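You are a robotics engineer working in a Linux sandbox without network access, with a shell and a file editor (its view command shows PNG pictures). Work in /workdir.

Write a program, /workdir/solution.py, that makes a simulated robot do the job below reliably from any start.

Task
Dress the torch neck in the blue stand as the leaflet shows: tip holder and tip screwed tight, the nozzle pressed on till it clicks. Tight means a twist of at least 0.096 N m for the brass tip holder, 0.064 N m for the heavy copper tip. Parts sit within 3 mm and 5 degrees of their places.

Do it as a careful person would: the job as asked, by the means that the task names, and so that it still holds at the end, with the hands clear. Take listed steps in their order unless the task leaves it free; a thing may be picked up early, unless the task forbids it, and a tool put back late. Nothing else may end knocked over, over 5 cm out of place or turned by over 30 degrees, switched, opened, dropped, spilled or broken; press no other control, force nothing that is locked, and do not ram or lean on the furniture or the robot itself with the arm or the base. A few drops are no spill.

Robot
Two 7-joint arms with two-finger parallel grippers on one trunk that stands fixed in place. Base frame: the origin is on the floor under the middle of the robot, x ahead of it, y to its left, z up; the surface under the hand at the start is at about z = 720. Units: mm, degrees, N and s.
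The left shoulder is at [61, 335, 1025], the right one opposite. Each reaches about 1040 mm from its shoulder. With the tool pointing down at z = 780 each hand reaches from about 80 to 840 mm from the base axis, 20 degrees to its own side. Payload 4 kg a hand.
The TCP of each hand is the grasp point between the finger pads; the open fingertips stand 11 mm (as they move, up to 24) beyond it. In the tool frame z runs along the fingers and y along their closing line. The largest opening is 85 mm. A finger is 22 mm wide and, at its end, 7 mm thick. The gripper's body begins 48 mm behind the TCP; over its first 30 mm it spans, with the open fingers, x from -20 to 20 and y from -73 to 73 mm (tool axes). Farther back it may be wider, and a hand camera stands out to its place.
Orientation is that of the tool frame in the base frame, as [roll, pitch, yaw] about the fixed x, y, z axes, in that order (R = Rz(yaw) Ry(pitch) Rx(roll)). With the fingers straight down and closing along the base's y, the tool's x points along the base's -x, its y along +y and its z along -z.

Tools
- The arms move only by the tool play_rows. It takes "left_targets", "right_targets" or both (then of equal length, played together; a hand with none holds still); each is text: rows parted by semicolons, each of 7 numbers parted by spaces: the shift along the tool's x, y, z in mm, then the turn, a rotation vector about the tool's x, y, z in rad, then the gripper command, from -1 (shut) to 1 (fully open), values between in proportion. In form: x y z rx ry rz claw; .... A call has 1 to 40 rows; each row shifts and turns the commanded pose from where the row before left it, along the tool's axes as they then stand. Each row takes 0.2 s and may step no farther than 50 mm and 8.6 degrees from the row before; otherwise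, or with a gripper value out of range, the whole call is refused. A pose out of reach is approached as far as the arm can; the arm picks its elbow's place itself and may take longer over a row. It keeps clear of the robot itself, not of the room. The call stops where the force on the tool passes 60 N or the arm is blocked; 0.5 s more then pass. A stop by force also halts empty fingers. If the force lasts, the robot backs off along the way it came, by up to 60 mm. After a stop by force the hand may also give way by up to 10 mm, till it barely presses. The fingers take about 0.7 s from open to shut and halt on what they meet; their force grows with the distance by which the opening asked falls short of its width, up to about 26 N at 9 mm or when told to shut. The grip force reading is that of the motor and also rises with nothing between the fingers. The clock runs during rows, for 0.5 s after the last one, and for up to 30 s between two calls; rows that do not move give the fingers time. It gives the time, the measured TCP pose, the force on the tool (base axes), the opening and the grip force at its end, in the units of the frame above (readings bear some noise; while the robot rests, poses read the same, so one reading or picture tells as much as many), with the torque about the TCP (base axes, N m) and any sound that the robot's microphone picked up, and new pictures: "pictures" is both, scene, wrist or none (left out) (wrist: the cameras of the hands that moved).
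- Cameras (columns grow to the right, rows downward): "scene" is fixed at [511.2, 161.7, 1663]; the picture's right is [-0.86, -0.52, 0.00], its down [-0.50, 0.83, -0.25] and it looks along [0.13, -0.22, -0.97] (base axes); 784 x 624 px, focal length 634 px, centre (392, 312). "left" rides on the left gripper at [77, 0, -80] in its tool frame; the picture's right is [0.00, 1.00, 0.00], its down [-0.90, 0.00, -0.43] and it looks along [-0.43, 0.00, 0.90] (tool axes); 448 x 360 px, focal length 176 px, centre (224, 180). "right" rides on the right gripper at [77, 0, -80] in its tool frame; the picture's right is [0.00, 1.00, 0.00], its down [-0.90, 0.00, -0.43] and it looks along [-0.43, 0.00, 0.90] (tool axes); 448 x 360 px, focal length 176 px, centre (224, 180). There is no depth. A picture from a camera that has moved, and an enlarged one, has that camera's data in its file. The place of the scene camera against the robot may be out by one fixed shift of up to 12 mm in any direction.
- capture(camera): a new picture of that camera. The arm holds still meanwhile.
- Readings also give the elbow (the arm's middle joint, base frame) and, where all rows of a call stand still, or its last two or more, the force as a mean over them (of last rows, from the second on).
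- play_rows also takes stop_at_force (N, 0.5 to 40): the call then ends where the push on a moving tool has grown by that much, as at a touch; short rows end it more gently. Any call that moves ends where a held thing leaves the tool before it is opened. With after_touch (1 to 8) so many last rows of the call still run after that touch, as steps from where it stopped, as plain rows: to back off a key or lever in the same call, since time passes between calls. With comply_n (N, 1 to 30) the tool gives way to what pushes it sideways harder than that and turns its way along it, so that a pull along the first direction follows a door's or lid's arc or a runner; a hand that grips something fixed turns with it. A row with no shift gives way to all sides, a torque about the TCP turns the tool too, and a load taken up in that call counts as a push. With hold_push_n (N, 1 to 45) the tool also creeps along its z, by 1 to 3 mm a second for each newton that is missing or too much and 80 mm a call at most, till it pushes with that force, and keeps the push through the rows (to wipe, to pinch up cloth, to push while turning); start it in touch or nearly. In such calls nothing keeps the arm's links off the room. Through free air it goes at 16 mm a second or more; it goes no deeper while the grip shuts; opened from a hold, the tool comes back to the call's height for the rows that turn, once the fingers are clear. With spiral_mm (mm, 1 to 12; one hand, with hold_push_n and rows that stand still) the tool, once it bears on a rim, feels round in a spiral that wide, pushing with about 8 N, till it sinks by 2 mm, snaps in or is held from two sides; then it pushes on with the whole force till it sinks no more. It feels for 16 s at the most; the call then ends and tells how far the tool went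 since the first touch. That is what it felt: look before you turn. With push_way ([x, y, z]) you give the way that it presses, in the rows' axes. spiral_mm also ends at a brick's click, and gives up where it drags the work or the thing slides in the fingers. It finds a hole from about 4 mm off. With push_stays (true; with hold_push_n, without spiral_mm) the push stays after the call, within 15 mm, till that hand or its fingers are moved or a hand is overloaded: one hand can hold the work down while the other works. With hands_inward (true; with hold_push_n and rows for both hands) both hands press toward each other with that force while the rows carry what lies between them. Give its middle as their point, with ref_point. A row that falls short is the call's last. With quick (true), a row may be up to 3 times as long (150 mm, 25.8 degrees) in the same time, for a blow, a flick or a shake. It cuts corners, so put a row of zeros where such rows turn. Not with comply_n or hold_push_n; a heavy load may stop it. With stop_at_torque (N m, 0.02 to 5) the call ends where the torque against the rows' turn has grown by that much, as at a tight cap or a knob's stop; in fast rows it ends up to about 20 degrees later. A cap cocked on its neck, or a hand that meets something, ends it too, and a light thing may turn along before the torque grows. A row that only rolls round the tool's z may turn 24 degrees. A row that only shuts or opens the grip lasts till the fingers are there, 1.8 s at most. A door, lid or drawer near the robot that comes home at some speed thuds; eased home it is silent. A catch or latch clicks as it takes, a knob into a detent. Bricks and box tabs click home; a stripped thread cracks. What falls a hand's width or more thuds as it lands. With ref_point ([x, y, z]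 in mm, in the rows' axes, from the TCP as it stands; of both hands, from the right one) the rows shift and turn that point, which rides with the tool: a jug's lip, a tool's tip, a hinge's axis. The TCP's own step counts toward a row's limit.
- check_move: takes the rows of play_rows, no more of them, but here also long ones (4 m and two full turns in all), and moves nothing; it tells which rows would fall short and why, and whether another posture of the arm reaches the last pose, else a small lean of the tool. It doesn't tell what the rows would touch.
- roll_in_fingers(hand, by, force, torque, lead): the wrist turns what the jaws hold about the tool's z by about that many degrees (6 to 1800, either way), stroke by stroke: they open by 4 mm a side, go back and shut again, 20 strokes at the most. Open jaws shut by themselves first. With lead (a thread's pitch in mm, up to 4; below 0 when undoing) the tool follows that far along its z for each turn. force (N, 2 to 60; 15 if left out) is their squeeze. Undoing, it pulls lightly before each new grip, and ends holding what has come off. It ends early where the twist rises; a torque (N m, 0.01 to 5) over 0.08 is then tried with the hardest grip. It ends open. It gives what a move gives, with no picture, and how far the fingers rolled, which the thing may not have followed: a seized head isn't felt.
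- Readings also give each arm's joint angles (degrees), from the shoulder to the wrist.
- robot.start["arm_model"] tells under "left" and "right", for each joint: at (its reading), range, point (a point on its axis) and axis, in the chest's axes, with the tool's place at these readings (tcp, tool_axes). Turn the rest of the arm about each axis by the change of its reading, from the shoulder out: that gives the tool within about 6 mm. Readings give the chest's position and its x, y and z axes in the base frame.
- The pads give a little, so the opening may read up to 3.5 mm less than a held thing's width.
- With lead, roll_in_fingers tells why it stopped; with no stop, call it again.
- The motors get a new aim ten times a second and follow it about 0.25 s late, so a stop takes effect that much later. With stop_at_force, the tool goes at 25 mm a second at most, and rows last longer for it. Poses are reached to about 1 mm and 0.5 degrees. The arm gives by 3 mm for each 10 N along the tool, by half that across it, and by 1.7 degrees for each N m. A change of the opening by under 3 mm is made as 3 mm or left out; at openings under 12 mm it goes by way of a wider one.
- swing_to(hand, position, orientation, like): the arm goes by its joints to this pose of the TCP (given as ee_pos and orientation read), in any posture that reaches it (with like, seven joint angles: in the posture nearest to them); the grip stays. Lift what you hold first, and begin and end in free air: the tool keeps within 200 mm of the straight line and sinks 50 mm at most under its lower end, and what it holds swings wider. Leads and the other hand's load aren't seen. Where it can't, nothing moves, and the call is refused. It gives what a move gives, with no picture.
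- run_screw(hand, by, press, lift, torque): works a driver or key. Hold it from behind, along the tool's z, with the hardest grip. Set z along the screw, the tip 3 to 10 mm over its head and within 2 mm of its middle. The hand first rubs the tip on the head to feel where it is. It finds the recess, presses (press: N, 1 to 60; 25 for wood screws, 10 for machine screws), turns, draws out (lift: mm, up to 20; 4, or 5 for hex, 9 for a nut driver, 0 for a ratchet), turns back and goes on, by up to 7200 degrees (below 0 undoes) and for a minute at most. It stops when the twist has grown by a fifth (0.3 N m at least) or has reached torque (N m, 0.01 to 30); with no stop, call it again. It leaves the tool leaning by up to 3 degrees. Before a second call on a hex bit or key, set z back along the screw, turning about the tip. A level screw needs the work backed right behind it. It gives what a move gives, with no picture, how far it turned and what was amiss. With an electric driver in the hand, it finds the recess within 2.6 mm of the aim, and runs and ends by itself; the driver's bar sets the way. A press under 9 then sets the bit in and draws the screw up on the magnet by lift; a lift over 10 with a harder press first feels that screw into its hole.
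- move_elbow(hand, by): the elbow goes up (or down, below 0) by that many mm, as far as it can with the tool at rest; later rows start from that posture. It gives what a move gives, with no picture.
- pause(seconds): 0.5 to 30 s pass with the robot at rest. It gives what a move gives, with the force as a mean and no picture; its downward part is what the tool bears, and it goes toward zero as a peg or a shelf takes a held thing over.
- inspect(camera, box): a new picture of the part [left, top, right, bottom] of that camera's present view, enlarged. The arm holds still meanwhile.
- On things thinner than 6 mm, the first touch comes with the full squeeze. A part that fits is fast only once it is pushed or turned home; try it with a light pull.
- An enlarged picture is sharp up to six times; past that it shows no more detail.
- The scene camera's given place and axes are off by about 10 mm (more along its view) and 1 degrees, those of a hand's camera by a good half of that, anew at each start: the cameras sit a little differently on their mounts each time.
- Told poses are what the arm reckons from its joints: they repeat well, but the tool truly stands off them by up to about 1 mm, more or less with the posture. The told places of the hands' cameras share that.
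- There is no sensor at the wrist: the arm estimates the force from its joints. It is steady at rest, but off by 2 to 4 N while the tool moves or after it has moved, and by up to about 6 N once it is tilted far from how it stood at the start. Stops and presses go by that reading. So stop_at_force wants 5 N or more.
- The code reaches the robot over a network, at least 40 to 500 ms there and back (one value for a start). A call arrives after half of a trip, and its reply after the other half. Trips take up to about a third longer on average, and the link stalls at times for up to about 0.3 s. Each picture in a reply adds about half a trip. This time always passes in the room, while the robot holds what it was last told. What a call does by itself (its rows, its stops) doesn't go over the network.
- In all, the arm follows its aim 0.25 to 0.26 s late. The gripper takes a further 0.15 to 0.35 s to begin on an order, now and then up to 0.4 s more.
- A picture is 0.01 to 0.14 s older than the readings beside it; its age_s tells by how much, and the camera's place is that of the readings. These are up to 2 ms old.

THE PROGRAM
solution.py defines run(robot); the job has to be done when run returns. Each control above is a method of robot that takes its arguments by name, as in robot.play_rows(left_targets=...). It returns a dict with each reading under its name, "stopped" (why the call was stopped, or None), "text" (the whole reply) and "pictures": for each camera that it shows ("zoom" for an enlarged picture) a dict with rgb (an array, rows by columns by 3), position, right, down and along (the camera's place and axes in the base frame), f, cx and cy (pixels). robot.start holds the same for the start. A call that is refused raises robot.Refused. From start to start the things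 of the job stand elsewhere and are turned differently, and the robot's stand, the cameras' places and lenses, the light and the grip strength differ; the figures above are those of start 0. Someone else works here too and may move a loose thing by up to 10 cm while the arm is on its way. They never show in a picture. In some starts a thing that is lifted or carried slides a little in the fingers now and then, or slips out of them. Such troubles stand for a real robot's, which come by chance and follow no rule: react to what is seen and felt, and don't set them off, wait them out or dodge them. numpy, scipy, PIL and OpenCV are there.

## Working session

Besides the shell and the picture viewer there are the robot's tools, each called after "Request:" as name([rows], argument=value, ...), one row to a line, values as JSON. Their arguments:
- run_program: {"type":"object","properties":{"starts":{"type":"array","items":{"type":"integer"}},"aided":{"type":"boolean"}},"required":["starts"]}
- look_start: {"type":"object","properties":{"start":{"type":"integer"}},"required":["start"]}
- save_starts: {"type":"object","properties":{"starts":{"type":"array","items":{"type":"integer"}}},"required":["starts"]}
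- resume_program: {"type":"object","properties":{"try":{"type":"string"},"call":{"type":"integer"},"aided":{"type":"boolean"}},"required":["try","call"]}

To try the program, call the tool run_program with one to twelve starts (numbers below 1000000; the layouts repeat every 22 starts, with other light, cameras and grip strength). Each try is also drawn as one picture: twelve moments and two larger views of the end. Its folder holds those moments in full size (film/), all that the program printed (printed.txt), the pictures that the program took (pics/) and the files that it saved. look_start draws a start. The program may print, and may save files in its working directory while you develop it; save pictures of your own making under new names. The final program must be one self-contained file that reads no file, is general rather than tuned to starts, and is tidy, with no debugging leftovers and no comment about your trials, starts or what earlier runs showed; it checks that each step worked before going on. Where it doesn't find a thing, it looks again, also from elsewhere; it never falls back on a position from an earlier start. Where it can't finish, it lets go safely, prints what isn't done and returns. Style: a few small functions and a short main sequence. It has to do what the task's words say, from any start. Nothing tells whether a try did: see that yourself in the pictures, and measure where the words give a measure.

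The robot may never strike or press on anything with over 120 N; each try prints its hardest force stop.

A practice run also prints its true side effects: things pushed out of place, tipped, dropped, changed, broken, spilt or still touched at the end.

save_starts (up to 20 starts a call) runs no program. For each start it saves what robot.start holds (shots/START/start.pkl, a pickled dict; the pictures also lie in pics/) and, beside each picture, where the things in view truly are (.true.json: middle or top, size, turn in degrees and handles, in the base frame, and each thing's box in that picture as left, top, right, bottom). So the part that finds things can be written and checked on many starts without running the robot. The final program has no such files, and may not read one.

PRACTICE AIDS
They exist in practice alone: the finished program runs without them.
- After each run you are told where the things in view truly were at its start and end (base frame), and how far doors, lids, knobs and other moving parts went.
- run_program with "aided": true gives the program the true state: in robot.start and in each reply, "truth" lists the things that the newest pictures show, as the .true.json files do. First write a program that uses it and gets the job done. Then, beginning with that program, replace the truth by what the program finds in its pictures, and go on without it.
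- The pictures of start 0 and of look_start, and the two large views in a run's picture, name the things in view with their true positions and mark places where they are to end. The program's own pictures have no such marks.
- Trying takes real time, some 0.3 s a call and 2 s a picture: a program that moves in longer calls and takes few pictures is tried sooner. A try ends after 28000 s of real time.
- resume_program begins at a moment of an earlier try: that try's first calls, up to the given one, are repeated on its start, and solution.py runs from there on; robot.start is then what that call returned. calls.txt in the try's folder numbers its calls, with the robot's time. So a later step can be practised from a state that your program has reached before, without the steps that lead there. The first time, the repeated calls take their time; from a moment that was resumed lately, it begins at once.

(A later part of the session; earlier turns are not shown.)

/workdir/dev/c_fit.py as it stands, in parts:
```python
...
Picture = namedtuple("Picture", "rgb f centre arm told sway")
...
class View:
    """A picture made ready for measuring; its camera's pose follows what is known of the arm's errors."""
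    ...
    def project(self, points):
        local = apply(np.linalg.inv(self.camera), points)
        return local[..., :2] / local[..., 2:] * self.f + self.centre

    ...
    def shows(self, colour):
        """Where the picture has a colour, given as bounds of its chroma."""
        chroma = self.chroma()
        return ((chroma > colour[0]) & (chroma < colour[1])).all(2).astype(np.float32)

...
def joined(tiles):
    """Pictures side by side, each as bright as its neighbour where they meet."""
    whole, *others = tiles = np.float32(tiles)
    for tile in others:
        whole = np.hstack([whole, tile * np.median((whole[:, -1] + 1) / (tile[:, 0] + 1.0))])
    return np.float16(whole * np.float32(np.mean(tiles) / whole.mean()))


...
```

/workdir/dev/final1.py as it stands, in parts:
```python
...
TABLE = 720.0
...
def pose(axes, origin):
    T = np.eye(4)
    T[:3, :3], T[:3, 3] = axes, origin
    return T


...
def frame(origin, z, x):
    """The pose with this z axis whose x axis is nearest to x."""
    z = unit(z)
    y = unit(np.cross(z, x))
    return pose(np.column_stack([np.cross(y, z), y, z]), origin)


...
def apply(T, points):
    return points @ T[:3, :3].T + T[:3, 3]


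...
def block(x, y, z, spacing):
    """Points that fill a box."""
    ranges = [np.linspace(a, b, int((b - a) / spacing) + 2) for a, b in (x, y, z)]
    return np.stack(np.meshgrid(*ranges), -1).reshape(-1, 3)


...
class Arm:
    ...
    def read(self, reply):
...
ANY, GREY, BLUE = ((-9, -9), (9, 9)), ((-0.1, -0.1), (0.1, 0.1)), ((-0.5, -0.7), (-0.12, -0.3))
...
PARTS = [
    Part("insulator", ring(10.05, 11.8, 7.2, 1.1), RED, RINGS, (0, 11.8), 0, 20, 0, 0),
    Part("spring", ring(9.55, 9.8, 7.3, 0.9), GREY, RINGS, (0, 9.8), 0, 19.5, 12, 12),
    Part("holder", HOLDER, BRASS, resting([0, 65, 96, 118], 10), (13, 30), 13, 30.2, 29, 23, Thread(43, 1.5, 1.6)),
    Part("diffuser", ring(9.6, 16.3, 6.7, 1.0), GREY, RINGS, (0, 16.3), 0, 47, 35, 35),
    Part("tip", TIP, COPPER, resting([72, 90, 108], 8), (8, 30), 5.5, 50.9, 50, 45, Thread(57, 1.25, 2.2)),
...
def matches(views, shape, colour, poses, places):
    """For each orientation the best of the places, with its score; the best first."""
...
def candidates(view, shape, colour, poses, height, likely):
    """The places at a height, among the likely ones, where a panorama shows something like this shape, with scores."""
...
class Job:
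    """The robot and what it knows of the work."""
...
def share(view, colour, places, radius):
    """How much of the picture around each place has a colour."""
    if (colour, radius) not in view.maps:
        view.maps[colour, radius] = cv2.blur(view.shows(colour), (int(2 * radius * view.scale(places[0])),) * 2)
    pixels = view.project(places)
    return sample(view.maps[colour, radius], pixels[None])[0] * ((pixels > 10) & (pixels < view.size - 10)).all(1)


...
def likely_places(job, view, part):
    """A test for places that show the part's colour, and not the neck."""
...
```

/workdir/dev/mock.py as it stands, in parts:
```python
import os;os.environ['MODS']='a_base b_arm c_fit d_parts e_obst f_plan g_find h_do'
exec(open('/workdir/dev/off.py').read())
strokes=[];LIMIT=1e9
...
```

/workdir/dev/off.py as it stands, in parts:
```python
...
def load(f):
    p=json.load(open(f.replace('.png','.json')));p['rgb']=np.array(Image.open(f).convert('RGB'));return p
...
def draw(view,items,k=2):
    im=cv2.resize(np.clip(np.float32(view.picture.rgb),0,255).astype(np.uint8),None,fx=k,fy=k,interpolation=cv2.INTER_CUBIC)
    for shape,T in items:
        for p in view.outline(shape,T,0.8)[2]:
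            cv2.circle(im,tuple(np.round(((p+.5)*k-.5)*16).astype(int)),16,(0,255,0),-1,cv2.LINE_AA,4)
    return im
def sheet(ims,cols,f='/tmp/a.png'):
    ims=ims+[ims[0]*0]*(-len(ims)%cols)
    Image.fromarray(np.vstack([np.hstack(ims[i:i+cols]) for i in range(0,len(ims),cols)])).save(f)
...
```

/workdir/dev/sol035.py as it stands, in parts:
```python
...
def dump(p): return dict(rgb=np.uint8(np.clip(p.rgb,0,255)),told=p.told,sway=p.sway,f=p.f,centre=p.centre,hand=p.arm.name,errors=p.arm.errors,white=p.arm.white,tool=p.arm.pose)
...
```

```bash
cd /workdir; cat dev/c_fit.py dev/d_parts.py; cat dev/off.py
```

```text
# ---------------------------------------------------------------- shapes and pictures

Picture = namedtuple("Picture", "rgb f centre arm told sway")
BORDER = 100                            # pixels around a map of edges
ERRORS = np.r_[[7] * 3, [0.012] * 3, [0.002] * 7]       # how large an arm's errors are likely to be


class Shape:
    """A turned part: outline and bore as (height, radius), the circles that show as edges, a hexagon at its foot."""

    def __init__(self, outline, rims, bore=((0, 0),), hexagon=0.0):
        self.outline, self.bore = np.array(outline, float), np.array(bore, float)
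        self.rims, self.hexagon = rims, hexagon
        self.low, self.high = self.outline[[0, -1], 0]
        self.middle = Z * (self.low + self.high) / 2

    def contains(self, points, margin=0.0):
        x, y, z = np.moveaxis(points, -1, 0)
        radius = np.hypot(x, y)
        if self.hexagon:
            flats = radius * np.cos((np.arctan2(y, x) + np.pi / 6) % (np.pi / 3) - np.pi / 6)
            radius = np.where(z < self.hexagon, flats, radius)
        return ((z > self.low - margin) & (z < self.high + margin) & (radius < np.interp(z, *self.outline.T) + margin)
                & (radius >= np.interp(z, *self.bore.T) - margin))

    def surface(self):
        """Points all over the part's outside."""
        heights = np.linspace(self.low, self.high, int((self.high - self.low) / 2) + 2)
        radii = np.interp(heights, *self.outline.T)
        return np.array([heading(a) * r + Z * z for z, r in zip(heights, radii) for a in range(0, 360, 20)])

    def edges(self, eye, spacing):
        """Points on the edges that an eye (in the part's frame) can see, and their directions."""
        points, tangents = [], []

        def straight(a, b):
            count = max(int(np.linalg.norm(b - a) / spacing), 1)
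            points.append(a + (b - a) * ((np.arange(count) + 0.5) / count)[:, None])
            tangents.append(np.tile(unit(b - a), (count, 1)))

        for z, r in self.rims:
            t = np.linspace(0, 2 * np.pi, int(2 * np.pi * r / spacing), endpoint=False)
            points.append(np.column_stack([r * np.cos(t), r * np.sin(t), np.full_like(t, z)]))
            tangents.append(np.column_stack([-np.sin(t), np.cos(t), 0 * t]))
        for (z0, r0), (z1, r1) in zip(self.outline, self.outline[1:]):
            if z1 - z0 < 1.5 or (self.hexagon and z1 <= self.hexagon):
                continue
            ratio = (r0 + (r1 - r0) / (z1 - z0) * (eye[2] - z0)) / max(np.hypot(*eye[:2]), 1e-6)
            for sign in (-1, 1) if abs(ratio) < 1 else ():
                out = heading(np.degrees(np.arctan2(eye[1], eye[0]) + sign * np.arccos(ratio)))
                straight(out * r0 + Z * z0, out * r1 + Z * z1)
        for k in range(6 if self.hexagon else 0):
            a, b = (heading(60 * k + d) * self.outline[0, 1] / np.cos(np.pi / 6) for d in (30, 90))
            for start, end in ((a, b), (a + Z * self.hexagon, b + Z * self.hexagon), (a, a + Z * self.hexagon)):
                straight(start, end)
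        points, tangents = np.vstack(points), np.vstack(tangents)
        rays = unit(eye - points)
        seen = ~self.contains(points[:, None] + rays[:, None] * 0.5 * 1.2 ** np.arange(28)[:, None], -0.12).any(1)
        seen &= np.abs((rays * tangents).sum(1)) < 0.95
        return points[seen], tangents[seen]


class View:
    """A picture made ready for measuring; its camera's pose follows what is known of the arm's errors."""

    def __init__(self, picture):
        rgb, self.f, self.centre, self.arm, self.told, self.sway = picture
        self.picture = picture  #D
        self.size = np.array(rgb.shape[1::-1])
        self.image = cv2.GaussianBlur(np.log(np.ascontiguousarray(rgb, np.float32) + 25), (0, 0), 0.9)
        self.slopes = cv2.Sobel(self.image, -1, 1, 0, scale=1 / 8), cv2.Sobel(self.image, -1, 0, 1, scale=1 / 8)
        self.grain = float(np.median(np.linalg.norm(np.dstack([s[::3, ::3] for s in self.slopes]), axis=2))) + 0.002
        self.maps = {}

    @property
    def camera(self):
        return nudged(self.told, self.sway @ self.arm.errors)

    def project(self, points):
        local = apply(np.linalg.inv(self.camera), points)
        return local[..., :2] / local[..., 2:] * self.f + self.centre

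    def rays(self, pixels):
        local = np.concatenate([(pixels - self.centre) / self.f, np.ones(pixels.shape[:-1] + (1,))], -1)
        return unit(local @ self.camera[:3, :3].T)

    def scale(self, point):
        """Pixels to the millimetre at a point."""
        return self.f / ((point - self.camera[:3, 3]) @ self.camera[:3, 2])

    def sharpness(self, slopes, nx, ny):
        """How clearly these slopes show an edge with this normal, from 0 to 1."""
        xx, xy, yy = (np.einsum("...c,...c", slopes[i], slopes[j]) for i, j in ((0, 0), (0, 1), (1, 1)))
        across = xx * nx ** 2 + xy * (2 * nx * ny) + yy * ny ** 2
        clean = np.sqrt(np.maximum(across - 3 * (xx + yy - across), 0))
        return clean / (clean + 5 * self.grain)

    def strength(self, pixels, normals):
        """The same at these pixels (points by samples), for each point's normal."""
        return self.sharpness([sample(s, pixels) for s in self.slopes], normals[:, :1], normals[:, 1:])

    def outline(self, shape, T, spacing=0.8):
        """The part's edges in this picture: points, their directions, pixels and normals."""
        points, tangents = shape.edges(apply(np.linalg.inv(T), self.camera[:3, 3]), spacing)
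        points, tangents = apply(T, points), tangents @ T[:3, :3].T
        pixels = self.project(points)
        normals = unit(self.project(points + 0.1 * tangents) - pixels)[:, ::-1] * [1, -1]
        return points, tangents, pixels, normals

    def chroma(self):
        """Red against green and green against blue, as they differ from the table's grey."""
        return self.image[..., :2] - self.image[..., 1:] - np.float32(self.arm.white)

    def shows(self, colour):
        """Where the picture has a colour, given as bounds of its chroma."""
        chroma = self.chroma()
        return ((chroma > colour[0]) & (chroma < colour[1])).all(2).astype(np.float32)

    def directions(self, colour):
        """At half size and a little spread: the edges in eight directions that border on a colour."""
        if colour not in self.maps:
            near = cv2.dilate(self.shows(colour), np.ones((5, 5)))
            maps = (self.sharpness(self.slopes, *heading(22.5 * k)[:2].astype(np.float32)) * near for k in range(8))
            maps = (cv2.dilate(m, np.ones((3, 3)))[::2, ::2] for m in maps)
            self.maps[colour] = [np.pad(np.maximum(m, 0.7 * cv2.dilate(m, np.ones((3, 3)))), BORDER) for m in maps]
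        return self.maps[colour]

    def match(self, shape, colour, T, shifts):
        """How well the part's edges lie on the picture's, for each shift of its pose."""
        _, _, pixels, normals = self.outline(shape, T, 2.5)
        middle = apply(T, shape.middle)
        offsets = np.clip(np.round((pixels - self.project(middle)) / 2).astype(int), -BORDER, BORDER)
        cells = np.round(np.clip(self.project(middle + shifts), 0, self.size - 2) / 2).astype(int) + BORDER
        low, high, maps = cells.min(0), cells.max(0) + 1, self.directions(colour)
        kinds = np.round(np.arctan2(normals[:, 1], normals[:, 0]) * 8 / np.pi).astype(int) % 8
        sides = (offsets * np.array([heading(22.5 * k)[:2] for k in kinds])).sum(1) > 0
        halves = [sum(maps[k][low[1] + y:high[1] + y, low[0] + x:high[0] + x]
                      for (x, y), k in zip(offsets[side], kinds[side])) for side in (sides, ~sides)]
        return 2 * np.sqrt(halves[0] * halves[1])[tuple((cells - low).T[::-1])] / len(kinds)


def joined(tiles):
    """Pictures side by side, each as bright as its neighbour where they meet."""
    whole, *others = tiles = np.float32(tiles)
    for tile in others:
        whole = np.hstack([whole, tile * np.median((whole[:, -1] + 1) / (tile[:, 0] + 1.0))])
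    return np.float16(whole * np.float32(np.mean(tiles) / whole.mean()))


def sample(image, pixels):
    pixels = np.ascontiguousarray(pixels, np.float32)
    return cv2.remap(image, pixels, None, cv2.INTER_LINEAR, borderMode=cv2.BORDER_CONSTANT)


def best_shift(view, shape, T, reach):
    """The shift in pixels, by up to reach mm, that lays the part's edges best on the picture's."""
    _, _, pixels, normals = view.outline(shape, T, 2.0)
    scale = view.scale(T[:3, 3])
    steps = np.arange(-reach * scale, reach * scale + 1, max(1.5, reach * scale / 35))
    shifts = np.stack(np.meshgrid(steps, steps), -1).reshape(-1, 2)
    return shifts[view.strength(pixels[:, None] + shifts, normals).mean(0).argmax()]


def edge_planes(view, shape, T, reach, shift):
    """The part's edge points; for each the plane (camera axes) in which the picture shows that edge, and a weight."""
    points, tangents, pixels, normals = view.outline(shape, T)
    pixels, rows = pixels + shift, np.arange(len(points))
    steps = np.linspace(-1, 1, 25) * max(reach * view.scale(T[:3, 3]), 2.0)
    strength = view.strength(pixels[:, None] + normals[:, None] * steps[:, None], normals)
    peaks = (strength[:, 1:-1] >= strength[:, :-2]) & (strength[:, 1:-1] > strength[:, 2:])
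    best = (strength[:, 1:-1] * peaks * (1 - 0.7 * np.linspace(-1, 1, 25)[1:-1] ** 2)).argmax(1) + 1
    before, top, after = (strength[rows, best + k] for k in (-1, 0, 1))
    fraction = np.clip((after - before) / (4 * top - 2 * (before + after) + 1e-9), -1, 1)
    offset = steps[best] + fraction * (steps[1] - steps[0])
    planes = unit(np.cross(view.rays(pixels + normals * offset[:, None]), tangents)) @ view.camera[:3, :3]
    inside = ((pixels > 1) & (pixels < view.size - 2)).all(1)
    return apply(np.linalg.inv(T), points[inside]), planes[inside], (top * peaks[rows, best - 1])[inside]


def fit(views, shape, T, search=0.0, slack=(30, 30, 30), tilt=(1, 1, 1), axes=np.eye(3), calibrating=False):
    """Moves the pose T until the part's edges lie on the pictures' edges; gives the pose and the share of edges met.

    slack (mm) and tilt (rad) tell how far T is likely to be off along and about the axes. When calibrating, the
    errors of the arm that took the pictures are found too.
    """
    first, own, arm = T, np.outer(T[:3, 2], T[:3, 2]), views[0].arm
    prior = np.diag(0.25 / np.r_[np.ones(6), ERRORS] ** 2)
    prior[:3, :3] = axes / np.square(slack) @ axes.T / 4
    prior[3:6, 3:6] = (np.eye(3) - own) @ (axes / np.square(tilt) @ axes.T / 4) @ (np.eye(3) - own) + own
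    shifts = [best_shift(view, shape, T, search) if search else 0.0 for view in views]
    for reach in (2.5, 1.5, 1.0, 0.7, 0.5, 0.35, 0.3):
        edges = [edge_planes(view, shape, T, reach, shift) for view, shift in zip(views, shifts)]
        for spread in (5.0 if search else reach, reach, reach / 2):
            rows, misses = [], []
            for view, (points, planes, _) in zip(views, edges):
                points, camera = apply(T, points), view.camera
                local, normals = apply(np.linalg.inv(camera), points), planes @ camera[:3, :3].T
                rows.append(np.hstack([normals, np.cross(points - T[:3, 3], normals),
                                       -np.hstack([planes, np.cross(local, planes)]) @ view.sway * calibrating]))
                misses.append((planes * local).sum(1))
            J, miss, weight = np.vstack(rows), np.concatenate(misses), np.concatenate([e[2] for e in edges])
            trust = weight / (1 + (miss / spread) ** 2) ** 2
            off = np.r_[(T - first)[:3, 3], rotvec(T[:3, :3] @ first[:3, :3].T), arm.errors * calibrating]
            hessian = J.T @ (J * trust[:, None]) + prior
            hessian[3:6, 3:6] += np.outer(T[:3, 2], T[:3, 2]) * (0 if shape.hexagon else 1e6)
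            change = -np.linalg.solve(hessian, J.T @ (trust * miss) + prior @ off)
            T, arm.errors = pose(turn(change[3:6]) @ T[:3, :3], T[:3, 3] + change[:3]), arm.errors + change[6:]
        search, shifts = 0.0, [0.0] * len(views)
    return T, float(np.sum(np.minimum(weight / 0.45, 1) * (np.abs(miss) < 0.3)) / max(len(miss), 1))


# ---------------------------------------------------------------- the parts

class Thread(NamedTuple):
    height: float                       # of the fingertips on the neck, to turn the part by its round body
    lead: float
    extra: float                        # turns to go on for after the part should be home


class Part(NamedTuple):
    """A part of the torch. Heights on the part count from its foot, heights on the neck from the collar."""
    name: str
    shape: Shape
    colour: tuple                       # bounds of its chroma
    poses: list                         # the ways in which it can stand, lie or lean
    zone: tuple                         # the heights between which it can be gripped
    hem: float                          # the fingers stay above this height, to set it on
    entry: float                        # once it is this low on the neck, it has found its way
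    perch: float                        # where it rests when let go of
    seat: float                         # where it sits in the end
    thread: Thread = None
    plain: float = 0.56                 # the share of its edges that pictures must show to leave no doubt of it


def ring(radius, height, bore, chamfer):
    inside = [(0, bore + chamfer), (chamfer, bore), (height - chamfer, bore), (height, bore + chamfer)]
    outside = [(0, radius), (height, radius)]
    return Shape(outside, outside + inside, inside)


def resting(tilts, step, around=360):
    """Orientations with the axis at these tilts from upright, for headings a step apart."""
    return [spin(Z, h) @ spin(X, t) for t in tilts for h in range(0, around, step if t % 180 else 360)]


def piled(stack, shape, height):
    """The shape of the stack with one more part on it."""
    outline = shape.outline + [height, 0]
    beyond = outline[0, 0] - 0.01, outline[-1, 0] + 0.01, stack.high + 0.01
    levels = np.unique(np.r_[stack.outline[:, 0], outline[:, 0], beyond])
    radii = np.maximum(*(np.interp(levels, *one.T, left=0, right=0) for one in (stack.outline, outline)))
    return Shape(np.column_stack([levels, radii])[radii > 0], stack.rims + [(z + height, r) for z, r in shape.rims])


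ANY, GREY, BLUE = ((-9, -9), (9, 9)), ((-0.1, -0.1), (0.1, 0.1)), ((-0.5, -0.7), (-0.12, -0.3))
RED, BRASS, COPPER = ((0.35, -0.1), (1, 0.17)), ((0.03, 0.4), (0.34, 0.8)), ((0.3, 0.2), (0.7, 0.55))
RINGS = resting([0, 25], 60) + resting([50], 20) + resting([90], 15, 180)
STUD = Shape([(-6, 13.5), (0, 13.5), (0.01, 7), (22, 7), (23.4, 4.95), (29, 4.95), (31.6, 4)],
             [(0, 13.5), (0, 7), (29, 4.95), (31.6, 4)])
HOLDER = Shape([(0, 8.5), (12, 8.5), (12.01, 6.2), (30, 6.2)],
               [(0, 4.6), (12.01, 6.2), (20, 6.2), (30, 6.1), (29.5, 3.9)], [(0, 4.6), (29.4, 3.9), (30, 4.9)], 12)
TIP = Shape([(0, 2.6), (3, 3.6), (8, 3.6), (8.01, 5.85), (30, 5.85), (38, 3.2)], [(0, 2.6), (8.01, 5.85), (38, 3.2)])
NOZZLE = Shape([(0, 13.45), (55, 13.45), (83.7, 10.2)],
               [(0, 13.45), (0, 9.8), (12.6, 13.45), (83.7, 10.2), (83.7, 7.7)], [(0, 9.8), (55, 9.8), (83.7, 7.7)])
PARTS = [
    Part("insulator", ring(10.05, 11.8, 7.2, 1.1), RED, RINGS, (0, 11.8), 0, 20, 0, 0),
    Part("spring", ring(9.55, 9.8, 7.3, 0.9), GREY, RINGS, (0, 9.8), 0, 19.5, 12, 12),
    Part("holder", HOLDER, BRASS, resting([0, 65, 96, 118], 10), (13, 30), 13, 30.2, 29, 23, Thread(43, 1.5, 1.6)),
    Part("diffuser", ring(9.6, 16.3, 6.7, 1.0), GREY, RINGS, (0, 16.3), 0, 47, 35, 35),
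    Part("tip", TIP, COPPER, resting([72, 90, 108], 8), (8, 30), 5.5, 50.9, 50, 45, Thread(57, 1.25, 2.2)),
    Part("nozzle", NOZZLE, GREY, resting([0, 90], 5) + resting([79, 101], 12), (0, 55), 20, 44, 13.4, 0.6, None, 0.47),
]


# ---------------------------------------------------------------- searching pictures

def matches(views, shape, colour, poses, places):
    """For each orientation the best of the places, with its score; the best first."""
    middle, found = places.mean(0), []
    for T in poses:
        T = shifted(T, middle - apply(T, shape.middle))
        scores = np.mean([view.match(shape, colour, T, places - middle) for view in views], axis=0)
        found.append((scores.max(), shifted(T, places[scores.argmax()] - middle)))
    return sorted(found, key=lambda item: -item[0])


def best_of(fits):
    return max(fits, key=lambda found: found[1])


def best_fit(views, shape, guesses):
    """The best fit from these poses, and then from small changes to it."""
    best, tilt = best_of(fit(views, shape, T) for T in guesses), min(7, 250 / shape.high)
    for _ in range(2):
        for axis, by in (X, tilt), (X, -tilt), (Y, tilt), (Y, -tilt), (Z, 20), (Z, -20):
            moved = shifted(best[0], 2.5 * np.sign(by) * axis)
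            turned = along(along(best[0], shape.middle) @ spin(axis, by), -shape.middle)
            best = best_of([best, fit(views, shape, moved), fit(views, shape, turned)])
    return best


def candidates(view, shape, colour, poses, height, likely):
    """The places at a height, among the likely ones, where a panorama shows something like this shape, with scores."""
    found, square = [], block((-40, 40), (-40, 40), (0, 0), 1.2)[::2]
    for x in range(500, 960, 80):
        for y in view.camera[1, 3] + np.arange(-320, 321, 80):
            places = square + [x, y, height]
            places = places[likely(places)]
            if len(places):
                found += matches([view], shape, colour, poses, places)
    distinct = []
    for score, T in sorted(found, key=lambda item: -item[0])[:3000]:
        place = apply(T, shape.middle)
        if all(np.linalg.norm(place - other) > 20 for _, other in distinct):
            distinct.append((score, place))
    return distinct[:6]
import os
os.environ['OMP_NUM_THREADS']='1'
exec(''.join(open(f'/workdir/dev/{n}.py').read() for n in os.environ.get('MODS','a_base b_arm c_fit d_parts e_obst f_plan').split()))
import json,glob,sys,pickle,time,re
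from PIL import Image
np.set_printoptions(precision=2,suppress=True,linewidth=180)
class RB: pass
def arms_of(s=0):
    rb=RB();rb.start=pickle.load(open(f'/workdir/shots/{s}/start.pkl','rb'))
    A={n:Arm(rb,n) for n in ('left','right')};A['left'].other,A['right'].other=A['right'],A['left'];return A
def trace(run):
    tr=[]
    for l in open(f'/workdir/runs/{run}/trace.txt'):
        g=re.findall(r'\[([^\]]*)\]',l)
        if len(g)>=4 and 'REFUSED' not in l:
            v=[np.array(eval('['+x+']'),float) for x in g[:4]]
            tr.append((l.split()[2],pose(Rotation.from_euler('xyz',v[1],degrees=True).as_matrix(),v[0]),np.radians(v[3])))
    return tr
def load(f):
    p=json.load(open(f.replace('.png','.json')));p['rgb']=np.array(Image.open(f).convert('RGB'));return p
def oldpic(p,arm,tr):
    told=frame(*(np.array(p[k],float) for k in ("position","along","right")));tool=told@np.linalg.inv(CAMERA)
    arm.joints=min((t for t in tr if t[0]==arm.name),key=lambda t:np.linalg.norm((t[1]-tool)[:3,3])+100*np.linalg.norm((t[1]-tool)[:3,:3]))[2]
    return Picture(p['rgb'],p['f'],np.array([p['cx'],p['cy']])-.5,arm,told,np.hstack([np.eye(6),arm.sway(told)]))
def kept(f,A):
    d=pickle.load(open(f,'rb'));vs=[]
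    for p in d['views']:
        a=A[p['hand']];a.errors=p['errors'];a.white=p['white'];vs.append(View(Picture(p['rgb'],p['f'],p['centre'],a,p['told'],p['sway'])))
    return d,vs
def draw(view,items,k=2):
    im=cv2.resize(np.clip(np.float32(view.picture.rgb),0,255).astype(np.uint8),None,fx=k,fy=k,interpolation=cv2.INTER_CUBIC)
    for shape,T in items:
        for p in view.outline(shape,T,0.8)[2]:
            cv2.circle(im,tuple(np.round(((p+.5)*k-.5)*16).astype(int)),16,(0,255,0),-1,cv2.LINE_AA,4)
    return im
def sheet(ims,cols,f='/tmp/a.png'):
    ims=ims+[ims[0]*0]*(-len(ims)%cols)
    Image.fromarray(np.vstack([np.hstack(ims[i:i+cols]) for i in range(0,len(ims),cols)])).save(f)
def note(*a): pass
def keep(*a): pass
```

```bash
cd /workdir; ls runs/037_start42; ls runs/037_start42/pics | wc -l; head -c 1500 runs/037_start42/printed.txt; head -70 runs/037_start42/calls.txt | cut -c1-140; cat runs/037_start42/pics/009*.json
```

```text
calls.txt
film
film.png
pics
printed.txt
solution.py
690
Trying again with the nozzle: the left arm met something
Trying again with the nozzle: the left arm met something
Trying again with the nozzle: the left arm met something
Trying again with the nozzle: the left arm met something
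Trying again with the nozzle: the left arm met something
Trying again with the nozzle: the left arm met something
Trying again with the nozzle: the left arm met something
Trying again with the nozzle: the left arm met something
Trying again with the nozzle: the left arm met something
Not done: nozzle, as the nozzle could not be fitted.
1 4.1 s swing_to
2 8.2 s swing_to
3 12.5 s swing_to
4 16.8 s swing_to
5 19.2 s swing_to
6 20.2 s pause
7 20.3 s inspect
8 20.5 s inspect
9 20.6 s inspect
10 20.8 s inspect
11 20.9 s inspect
12 21.0 s inspect
13 21.2 s inspect
14 21.3 s inspect
15 21.4 s inspect
16 21.6 s inspect
17 21.7 s inspect
18 21.9 s inspect
19 24.5 s swing_to
20 26.8 s swing_to
21 27.9 s pause
22 28.0 s inspect
23 28.1 s inspect
24 28.3 s inspect
25 28.4 s inspect
26 28.5 s inspect
27 28.7 s inspect
28 28.8 s inspect
29 29.0 s inspect
30 29.1 s inspect
31 29.2 s inspect
32 29.4 s inspect
33 29.5 s inspect
34 33.4 s swing_to
35 34.5 s pause
36 34.6 s inspect
37 36.4 s swing_to
38 37.5 s pause
39 37.6 s inspect
40 38.8 s swing_to
41 39.9 s pause
42 40.0 s inspect
43 42.0 s swing_to
44 43.1 s pause
45 43.2 s inspect
46 46.6 s swing_to
47 49.9 s swing_to
48 50.9 s pause
49 51.0 s inspect
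50 52.7 s swing_to
51 53.8 s pause
52 53.9 s inspect
53 59.3 s swing_to
54 64.7 s swing_to
55 65.8 s pause
56 65.9 s inspect
57 70.3 s swing_to
58 74.5 s swing_to
59 78.4 s swing_to
60 79.5 s pause
61 79.6 s inspect
62 85.2 s swing_to
63 86.3 s pause
64 86.4 s inspect
65 89.4 s swing_to
66 93.1 s swing_to
67 94.2 s pause
68 94.3 s inspect
69 97.1 s swing_to
70 100.0 s swing_to
{"position": [639.7, 200.0, 1099.8], "right": [-0.0008, -1.0, -0.0014], "down": [-0.9832, 0.0005, 0.1824], "along": [-0.1824, 0.0014, -0.9832], "f": 702.2, "cx": 896.0, "cy": 720.0, "age_s": 0.07}
```

```bash
cd /workdir; cat > /tmp/p42.py <<'E'
import os
os.environ['MODS']='a_base b_arm c_fit d_parts e_obst f_plan g_find'
exec(open('/workdir/dev/off.py').read())
run=sys.argv[1]
fs=sorted(glob.glob(f'/workdir/runs/{run}/pics/*zoom*.png'))
print(fs[:3],len(fs))
class R: start=pickle.load(open('/workdir/shots/0/start.pkl','rb'));Refused=Exception
job=Job(R)
def pano(fs,arm):
    ps=[load(f) for f in fs]
    tiles=[[ps[4*r+c]['rgb'] for c in range(4)] for r in range(3)]
    rows=[joined(row).swapaxes(0,1) for row in tiles]
    p=ps[0];told=frame(*(np.array(p[k],float) for k in ("position","along","right")))
    pic=Picture(joined(rows).swapaxes(0,1),p['f'],np.array([p['cx'],p['cy']])-.5,arm,told,np.hstack([np.eye(6),np.zeros((6,7))]))
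    chroma = View(pic).chroma()[::8, ::8].reshape(-1, 2)
    grey = np.median(chroma, axis=0)
    for _ in range(3): grey = np.median(chroma[(np.abs(chroma - grey) < 0.15).all(1)], axis=0)
    arm.white=grey
    return pic
P=[pano(fs[:12],job.arms[0]),pano(fs[12:24],job.arms[1])]
pickle.dump([(p.rgb,p.f,p.centre,p.told,p.arm.white) for p in P],open('/tmp/p42.pkl','wb'))
for i,p in enumerate(P):
    Image.fromarray(np.clip(np.float32(p.rgb),0,255).astype(np.uint8)).resize((1344,810)).save(f'/tmp/pan{i}.png')
    print(View(p).project(np.array([780,-367,745.])))
E
python3 /tmp/p42.py 037_start42; ls runs/037_start42/pics | head -8
```

```text
['/workdir/runs/037_start42/pics/009_zoom.png', '/workdir/runs/037_start42/pics/010_zoom.png', '/workdir/runs/037_start42/pics/011_zoom.png'] 342
[2130.96  277.52]
[1255.12  280.45]
000_left.json
000_left.png
000_right.json
000_right.png
000_scene.json
000_scene.png
009_zoom.json
009_zoom.png
```

View /tmp/pan1.png

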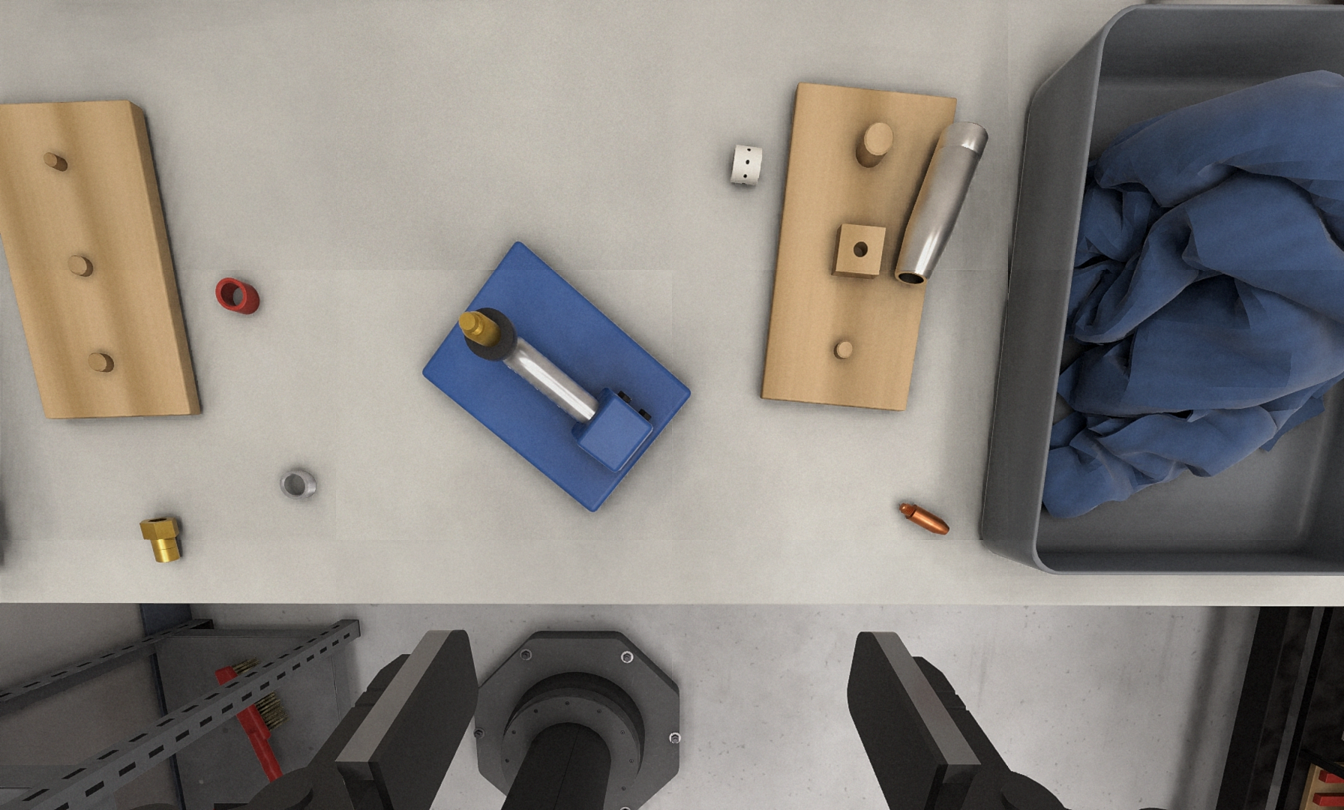

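```bash
cd /workdir; cat > /tmp/q42.py <<'E'
import os
os.environ['MODS']='a_base b_arm c_fit d_parts e_obst f_plan g_find'
exec(open('/workdir/dev/off.py').read())
class R: start=pickle.load(open('/workdir/shots/0/start.pkl','rb'));Refused=Exception
job=Job(R)
P=[]
for (rgb,f,c,told,white),a in zip(pickle.load(open('/tmp/p42.pkl','rb')),job.arms):
    a.white=white;P.append(Picture(rgb,f,c,a,told,np.hstack([np.eye(6),np.zeros((6,7))])))
part=PARTS[5]
job.neck=pose(np.eye(3),np.array([690,-140,797.]))
for p in P:
    v=View(p);print('grain',v.grain)
    for h in (TABLE+10,TABLE+25):
        t=time.time()
        print(h,[(round(float(s),2),*q[:2].round().tolist()) for s,q in candidates(v,part.shape,part.colour,part.poses,h,likely_places(job,v,part))],time.time()-t)
pl=block((-14,14),(-14,14),(0,0),1.2)+[780,-367,745]
print(likely_places(job,v,part)(pl).mean(),share(v,GREY,pl,10).round(2)[::60])
for h in (730,745,755):
    m=matches([v],part.shape,GREY,part.poses,block((-24,24),(-24,24),(0,0),1.2)+[780,-367,h]);print(h,m[0][0],apply(m[0][1],part.shape.middle),m[0][1][:3,2])
    m2=matches([v],part.shape,ANY,part.poses,block((-24,24),(-24,24),(0,0),1.2)+[780,-367,h]);print(' any',h,m2[0][0],apply(m2[0][1],part.shape.middle),m2[0][1][:3,2])
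im=draw(v,[(part.shape,m[0][1])],2)[200:900,2200:2900]
g=cv2.resize(v.shows(GREY)*255,None,fx=2,fy=2)[200:900,2200:2900]
sheet([im,np.dstack([g]*3).astype(np.uint8)],2)
E
python3 /tmp/q42.py
```

```text
grain 0.006843621514737606
730.0 [(0.56, 478.0, 328.0), (0.56, 464.0, 312.0), (0.55, 557.0, 162.0), (0.55, 465.0, 418.0), (0.54, 476.0, 127.0), (0.53, 484.0, 347.0)] 13.695385932922363
745.0 [(0.55, 461.0, 308.0), (0.54, 499.0, 334.0), (0.54, 471.0, 408.0), (0.53, 480.0, 127.0), (0.53, 477.0, 334.0), (0.52, 483.0, 447.0)] 14.434204339981079
grain 0.013441829614341259
730.0 [(0.5, 483.0, 137.0), (0.5, 481.0, 157.0), (0.49, 460.0, 8.0), (0.49, 496.0, 87.0), (0.48, 460.0, -394.0), (0.48, 513.0, 145.0)] 16.504429817199707
745.0 [(0.53, 487.0, 144.0), (0.49, 460.0, 5.0), (0.49, 462.0, -80.0), (0.49, 489.0, 124.0), (0.48, 466.0, -44.0), (0.48, 499.0, 87.0)] 15.65966248512268
1.0 [1.   1.   1.   1.   1.   1.   1.   1.   1.   1.   1.   1.   1.   0.92 0.76 0.99 0.9  0.72 0.52 0.32 0.66]
730 0.40093148 [ 786.44 -373.44  730.  ] [-0.93  0.3  -0.19]
 any 730 0.65570766 [ 785.27 -369.93  730.  ] [-0.94  0.34  0.  ]
745 0.37898242 [ 780.59 -367.59  745.  ] [-0.94  0.34  0.  ]
 any 745 0.6927033 [ 780.59 -362.9   745.  ] [-0.94  0.34  0.  ]
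755 0.39746487 [ 777.07 -391.    755.  ] [-0.98  0.1   0.19]
 any 755 0.6022164 [ 777.07 -357.05  755.  ] [-0.93  0.3   0.19]
```

View /tmp/a.png

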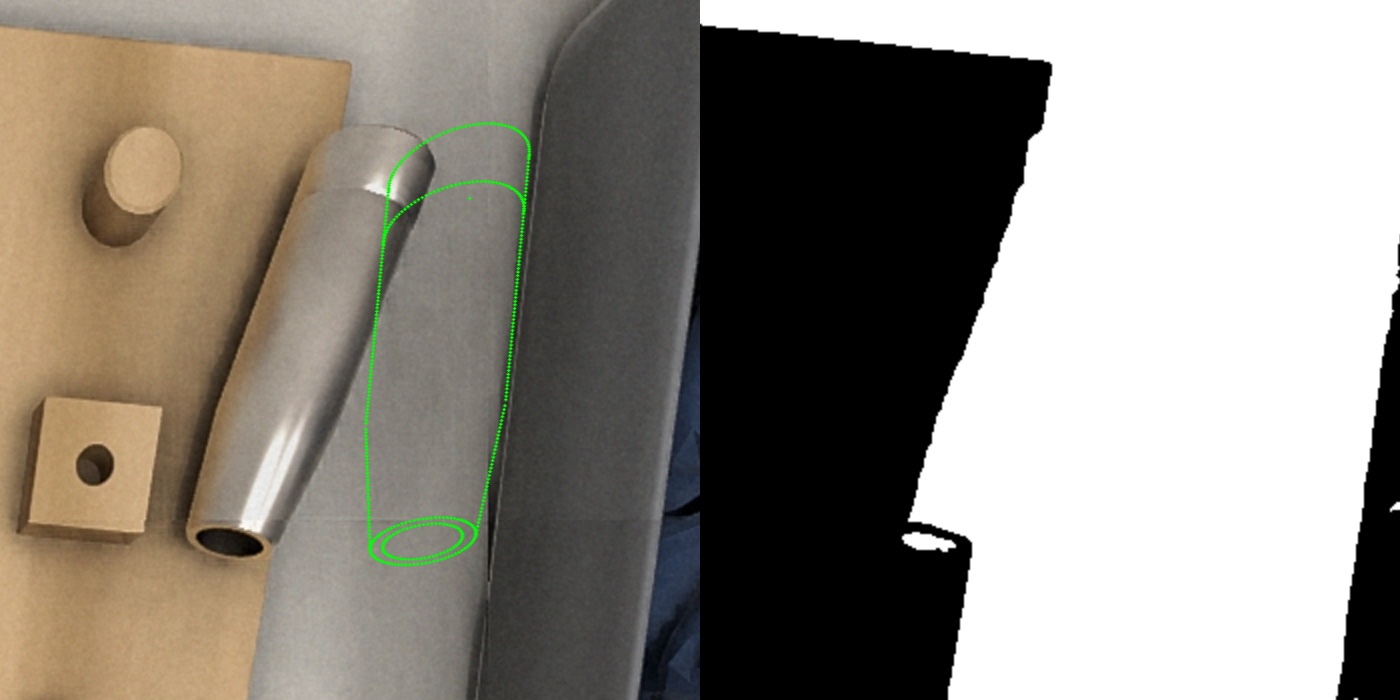

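```bash
cd /workdir; ls shots; ls runs | tail -45 | tr '\n' ' '; nproc; free -g | head -2; python3 - <<'E'
import json,glob
print(open('/workdir/shots/20/pics/000_scene.true.json').read()[:1500] if glob.glob('/workdir/shots/20/pics/000_scene.true.json') else glob.glob('/workdir/shots/20/*')+glob.glob('/workdir/shots/20/pics/*'))
E
```

```text
0
1
10
11
2
22
27
3
30
33
4
49
5
52
6
7
8
9
030_start5 030_start7 030_start8 030_start9 031_start12 031_start13 031_start14 031_start15 031_start16 031_start17 031_start18 031_start19 031_start20 031_start21 032_start22 032_start23 032_start24 032_start25 032_start26 032_start27 032_start28 032_start29 032_start30 032_start31 033_start24 034_start24 035_start32 035_start33 035_start34 035_start35 035_start36 035_start37 035_start38 035_start39 035_start40 035_start41 036_start35 037_start42 037_start43 037_start44 037_start45 037_start46 037_start47 037_start48 037_start49 2
               total        used        free      shared  buff/cache   available
Mem:               3           0           3           0           0           3
[]
```

```bash
cd /workdir; grep -E "candidates|identify" runs/032_start24/log.txt | cut -c1-260; for r in runs/03[125]_*; do echo -n "$r: "; grep -c "identify nozzle" $r/log.txt | tr '\n' ' '; grep -c "identify spring" $r/log.txt | tr '\n' ' '; grep -c "identify diffuser" $r/log.txt| tr '\n' ' '; grep -c "identify tip" $r/log.txt| tr '\n' ' ';  grep -c "identify holder" $r/log.txt| tr '\n' ' '; grep -c "identify insul" $r/log.txt; done
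```

```text
[116 190s] candidates insulator [(0.82, 727.0, 291.0), (0.77, 462.0, 455.0), (0.25, 899.0, -460.0), (0.19, 903.0, -427.0), (0.12, 905.0, -290.0)]
[141 217s] identify insulator [727.46 290.58 730.  ] [724.63 287.28 738.13] [-0. -0.  1.] {'insulator': 0.95}
[185 292s] candidates spring [(0.85, 599.0, 320.0), (0.77, 828.0, -76.0), (0.77, 830.0, -73.0), (0.74, 787.0, -242.0), (0.72, 575.0, -111.0)]
[211 330s] identify spring [598.51 320.43 730.  ] [598.79 316.26 736.54] [-0.    0.01  1.  ] {'spring': 0.81, 'diffuser': 0.52}
[256 417s] candidates holder [(0.71, 578.0, 262.0)]
[282 445s] identify holder [578.21 261.93 730.  ] [580.12 261.32 740.02] [-0.89 -0.44 -0.11] {'holder': 0.88}
[448 756s] candidates diffuser [(0.79, 827.0, -74.0), (0.75, 830.0, -73.0), (0.83, 597.0, 319.0), (0.57, 577.0, -30.0), (0.68, 466.0, 451.0)]
[476 798s] identify diffuser [826.57 -73.6  730.  ] [827.11 -75.2  728.97] [-0. -0.  1.] {'spring': 0.5, 'diffuser': 0.79}
[517 872s] candidates tip [(0.84, 582.0, -107.0), (0.81, 582.0, -111.0), (0.32, 571.0, -125.0), (0.25, 572.0, -129.0), (0.24, 561.0, -107.0)]
[543 902s] identify tip [ 581.79 -107.03  730.  ] [ 581.08 -110.96  726.35] [0.84 0.54 0.01] {'tip': 0.84}
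[758 1310s] candidates nozzle [(0.74, 612.0, -38.0), (0.66, 612.0, -37.0), (0.52, 559.0, -282.0), (0.59, 462.0, 405.0), (0.56, 507.0, 409.0)]
[785 1367s] identify nozzle [611.64 -37.77 730.  ] [611.44 -37.46 732.78] [ 0.95 -0.32 -0.01] {'nozzle': 0.62}
runs/031_start12: 1 4 1 2 1 1
runs/031_start13: 1 3 1 1 1 3
runs/031_start14: 1 1 1 1 1 3
runs/031_start15: 1 2 1 1 2 1
runs/031_start16: 1 2 1 1 4 3
runs/031_start17: 1 2 1 1 1 1
runs/031_start18: 18 2 1 2 1 1
runs/031_start19: 1 1 6 1 1 1
runs/031_start20: 13 1 10 1 1 1
runs/031_start21: 2 1 1 2 1 1
runs/032_start22: 1 1 1 1 4 1
runs/032_start23: 1 1 1 1 2 1
runs/032_start24: 1 1 1 1 1 1
runs/032_start25: 1 2 1 2 1 3
runs/032_start26: 1 1 1 1 3 1
runs/032_start27: 1 2 1 1 1 1
runs/032_start28: 1 4 1 3 1 1
runs/032_start29: 1 3 1 1 2 1
runs/032_start30: 1 3 1 4 1 6
runs/032_start31: 1 3 1 1 1 1
runs/035_start32: 2 2 1 2 3 1
runs/035_start33: 4 1 1 1 1 1
runs/035_start34: 1 2 1 1 1 1
runs/035_start35: 1 1 1 1 1 1
runs/035_start36: 1 1 1 1 1 3
runs/035_start37: 1 2 1 1 2 1
runs/035_start38: 0 2 1 3 3 1
runs/035_start39: 1 1 1 1 1 1
runs/035_start40: 2 3 1 6 1 1
runs/035_start41: 1 1 5 1 1 1
```

```bash
cd /workdir; for r in 031_start20 031_start19 035_start36 035_start41 035_start33; do echo == $r; grep -E "candidates (nozzle|diffuser)|identify (nozzle|diffuser)" runs/$r/log.txt | cut -c1-190 | head -26; done
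```

```text
== 031_start20
[432 842s] candidates diffuser [(0.7, 811.0, -249.0), (0.63, 663.0, -141.0), (0.81, 607.0, 63.0), (0.65, 509.0, 430.0), (0.63, 471.0, -6.0)]
[457 880s] identify diffuser [ 811.04 -249.5   730.  ] [ 811.06 -250.17  728.95] [-0.12 -0.99  0.05] {'spring': 0.3, 'diffuser': 0.52}
[482 914s] identify diffuser [ 662.99 -140.84  730.  ] [ 667.44 -146.48  745.64] [ 0.66 -0.7   0.28] {'spring': 0.42, 'diffuser': 0.35}
[508 950s] identify diffuser [606.87  63.29 730.  ] [618.2   77.16 731.2 ] [-0.26  0.79  0.56] {'spring': 0.11, 'diffuser': 0.11}
[534 986s] identify diffuser [508.96 429.86 730.  ] [522.37 417.82 726.12] [0.99 0.   0.17] {'spring': 0.26, 'diffuser': 0.26}
[585 1076s] identify diffuser [ 811.06 -250.17  728.95] [ 794.59 -269.99  736.76] [ 0.09  0.99 -0.09] {'spring': 0.4, 'diffuser': 0.32}
[616 1106s] candidates diffuser [(0.71, 515.0, 150.0), (0.66, 514.0, 253.0), (0.66, 517.0, -127.0), (0.76, 866.0, -238.0), (0.76, 492.0, -100.0)]
[642 1152s] identify diffuser [514.93 150.16 730.  ] [511.31 163.84 726.71] [ 1.   -0.   -0.07] {'spring': 0.27, 'diffuser': 0.27}
[667 1186s] identify diffuser [513.73 252.85 730.  ] [511.35 266.54 727.16] [ 1.    0.   -0.08] {'spring': 0.27, 'diffuser': 0.25}
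[693 1224s] identify diffuser [ 517.31 -127.11  730.  ] [ 506.83 -109.47  709.72] [ 1.    0.   -0.09] {'spring': 0.27, 'diffuser': 0.28}
[720 1260s] identify diffuser [ 865.97 -238.15  730.  ] [ 865.78 -237.94  730.3 ] [ 0.08  1.   -0.02] {'spring': 0.34, 'diffuser': 0.53}
[775 1361s] identify diffuser [604.  16. 728.] [604.1   13.96 730.58] [ 0.97 -0.25 -0.06] {'spring': 0.32, 'diffuser': 0.58}
[1008 1862s] candidates nozzle [(0.6, 486.0, -119.0), (0.58, 486.0, -257.0), (0.57, 481.0, 259.0), (0.56, 471.0, 311.0), (0.55, 480.0, 145.0)]
[1034 1922s] identify nozzle [ 486.27 -118.75  730.  ] [ 502.36 -137.11  714.3 ] [ 0.   -1.   -0.01] {'nozzle': 0.24}
[1059 1955s] identify nozzle [ 486.27 -257.26  730.  ] [ 502.22 -269.26  715.44] [-0.   -1.    0.05] {'nozzle': 0.2}
[1087 1996s] identify nozzle [481.49 258.82 730.  ] [499.57 249.72 723.11] [ 0.17 -0.96 -0.25] {'nozzle': 0.15}
[1112 2031s] identify nozzle [470.75 311.36 730.  ] [472.18 317.32 734.31] [-0.99  0.09 -0.04] {'nozzle': 0.14}
[1142 2055s] candidates nozzle [(0.53, 505.0, 80.0), (0.52, 460.0, 32.0), (0.52, 487.0, 92.0), (0.52, 507.0, 136.0), (0.52, 480.0, 132.0)]
[1168 2123s] identify nozzle [505.37  79.93 730.  ] [502.47  64.98 716.13] [0.   1.   0.01] {'nozzle': 0.23}
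[1193 2156s] identify nozzle [460.    32.17 730.  ] [474.2   33.35 745.65] [ 0.01 -1.   -0.02] {'nozzle': 0.12}
[1218 2191s] identify nozzle [506.57 136.05 730.  ] [502.27 147.13 717.56] [ 0.01 -1.    0.01] {'nozzle': 0.22}
[1243 2225s] identify nozzle [480.3  131.75 730.  ] [491.78 148.47 736.69] [-0.   -1.    0.01] {'nozzle': 0.14}
[1275 2254s] candidates nozzle [(0.57, 608.0, 128.0), (0.57, 614.0, -98.0), (0.53, 536.0, -51.0), (0.53, 545.0, 8.0), (0.53, 551.0, 51.0)]
[1302 2323s] identify nozzle [608.06 128.33 730.  ] [612.72 138.43 718.  ] [-0.96 -0.03 -0.29] {'nozzle': 0.19}
[1328 2360s] identify nozzle [614.03 -98.34 730.  ] [ 606.11 -105.91  723.23] [0.64 0.77 0.07] {'nozzle': 0.17}
[1353 2393s] identify nozzle [536.42 -50.58 730.  ] [529.22 -42.51 717.59] [ 0.   -1.   -0.01] {'nozzle': 0.22}
== 031_start19
[431 692s] candidates diffuser [(0.7, 567.0, -152.0), (0.67, 551.0, -298.0), (0.59, 563.0, -147.0), (0.67, 460.0, 448.0), (0.78, 681.0, 97.0)]
[456 722s] identify diffuser [ 567.46 -152.18  730.  ] [ 564.28 -150.38  736.89] [ 0.56 -0.81  0.17] {'spring': 0.4, 'diffuser': 0.29}
[481 748s] identify diffuser [ 550.75 -297.71  730.  ] [ 551.73 -298.22  728.97] [ 0.98  0.18 -0.02] {'spring': 0.31, 'diffuser': 0.56}
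[508 777s] identify diffuser [460.   448.41 730.  ] [474.65 453.03 722.64] [ 1.   -0.01 -0.09] {'spring': 0.25, 'diffuser': 0.26}
[534 805s] identify diffuser [680.9   97.37 730.  ] [676.57 117.91 755.46] [0.   0.94 0.34] {'spring': 0.14, 'diffuser': 0.24}
[585 887s] identify diffuser [554. -84. 728.] [554.5  -84.2  729.52] [ 0.35 -0.94  0.03] {'spring': 0.31, 'diffuser': 0.52}
[639 972s] identify diffuser [554. -84. 728.] [554.41 -84.51 730.16] [ 0.87  0.5  -0.01] {'spring': 0.48, 'diffuser': 0.55}
[876 1410s] candidates nozzle [(0.67, 584.0, -180.0), (0.45, 637.0, -191.0), (0.55, 502.0, -460.0), (0.53, 866.0, 148.0), (0.5, 461.0, 50.0)]
[901 1460s] identify nozzle [ 584.18 -179.51  730.  ] [ 585.23 -181.24  737.18] [ 0.57 -0.81  0.11] {'nozzle': 0.57}
== 035_start36
[564 833s] candidates diffuser [(0.82, 670.0, -144.0), (0.82, 670.0, -143.0), (0.67, 679.0, 62.0), (0.76, 478.0, 91.0), (0.76, 503.0, 120.0)]
[591 866s] identify diffuser [ 670.15 -144.28  730.  ] [ 670.38 -144.59  728.82] [ 0. -0.  1.] {'spring': 0.44, 'diffuser': 0.8}
[970 1379s] candidates nozzle [(0.71, 508.0, -229.0), (0.52, 732.0, -340.0), (0.52, 699.0, -340.0), (0.62, 472.0, 112.0), (0.49, 520.0, -395.0)]
[997 1433s] identify nozzle [ 507.76 -229.06  730.  ] [ 508.68 -228.85  732.38] [ 0.76 -0.65 -0.  ] {'nozzle': 0.56}
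== 035_start41
[418 738s] candidates diffuser [(0.72, 569.0, -153.0), (0.64, 557.0, -295.0), (0.58, 578.0, -161.0), (0.81, 681.0, 97.0), (0.67, 476.0, 382.0)]
[443 771s] identify diffuser [ 568.66 -152.57  730.  ] [ 565.2  -146.94  740.31] [ 0.56 -0.82 -0.09] {'spring': 0.33, 'diffuser': 0.33}
[468 800s] identify diffuser [ 556.72 -294.96  730.  ] [ 551.39 -298.6   727.98] [ 0.98  0.18 -0.07] {'spring': 0.31, 'diffuser': 0.52}
[494 832s] identify diffuser [680.9   96.98 730.  ] [685.98 117.36 755.95] [-0.    0.94  0.34] {'spring': 0.11, 'diffuser': 0.25}
[520 864s] identify diffuser [475.52 382.36 730.  ] [483.99 385.18 729.26] [ 1.    0.02 -0.08] {'spring': 0.24, 'diffuser': 0.17}
[579 968s] identify diffuser [552.  48. 728.] [552.99  48.06 729.  ] [ 0.65 -0.76 -0.01] {'spring': 0.51, 'diffuser': 0.6}
[917 1504s] candidates nozzle [(0.67, 583.0, -179.0), (0.54, 499.0, -459.0), (0.52, 866.0, 148.0), (0.52, 462.0, 398.0), (0.51, 467.0, -5.0)]
[942 1558s] identify nozzle [ 582.99 -179.14  730.  ] [ 585.14 -180.87  737.74] [ 0.57 -0.81  0.12] {'nozzle': 0.6}
== 035_start33
[472 832s] candidates diffuser [(0.87, 774.0, -300.0), (0.88, 645.0, 157.0), (0.62, 756.0, -418.0), (0.71, 460.0, 423.0), (0.69, 460.0, 388.0)]
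[497 867s] identify diffuser [ 774.03 -299.54  730.  ] [ 767.67 -293.88  739.61] [-0. -0.  1.] {'spring': 0.46, 'diffuser': 0.88}
[886 1464s] candidates nozzle [(0.76, 717.0, -418.0), (0.51, 632.0, -411.0), (0.75, 645.0, 157.0), (0.57, 502.0, -518.0), (0.52, 460.0, 343.0)]
[911 1518s] identify nozzle [ 716.72 -417.74  730.  ] [ 716.2  -415.65  731.45] [-1.    0.05 -0.02] {'nozzle': 0.57}
[947 1598s] identify nozzle [ 716.58 -407.66  731.45] [ 716.72 -408.84  731.21] [-1.    0.05 -0.  ] {'nozzle': 0.61}
[983 1676s] identify nozzle [ 717.1  -400.85  731.21] [ 716.95 -404.56  731.53] [-1.    0.05  0.  ] {'nozzle': 0.64}
[1038 1780s] identify nozzle [578. -74. 728.] [582.92 -71.99 731.83] [ 0.46 -0.89 -0.01] {'nozzle': 0.65}
```

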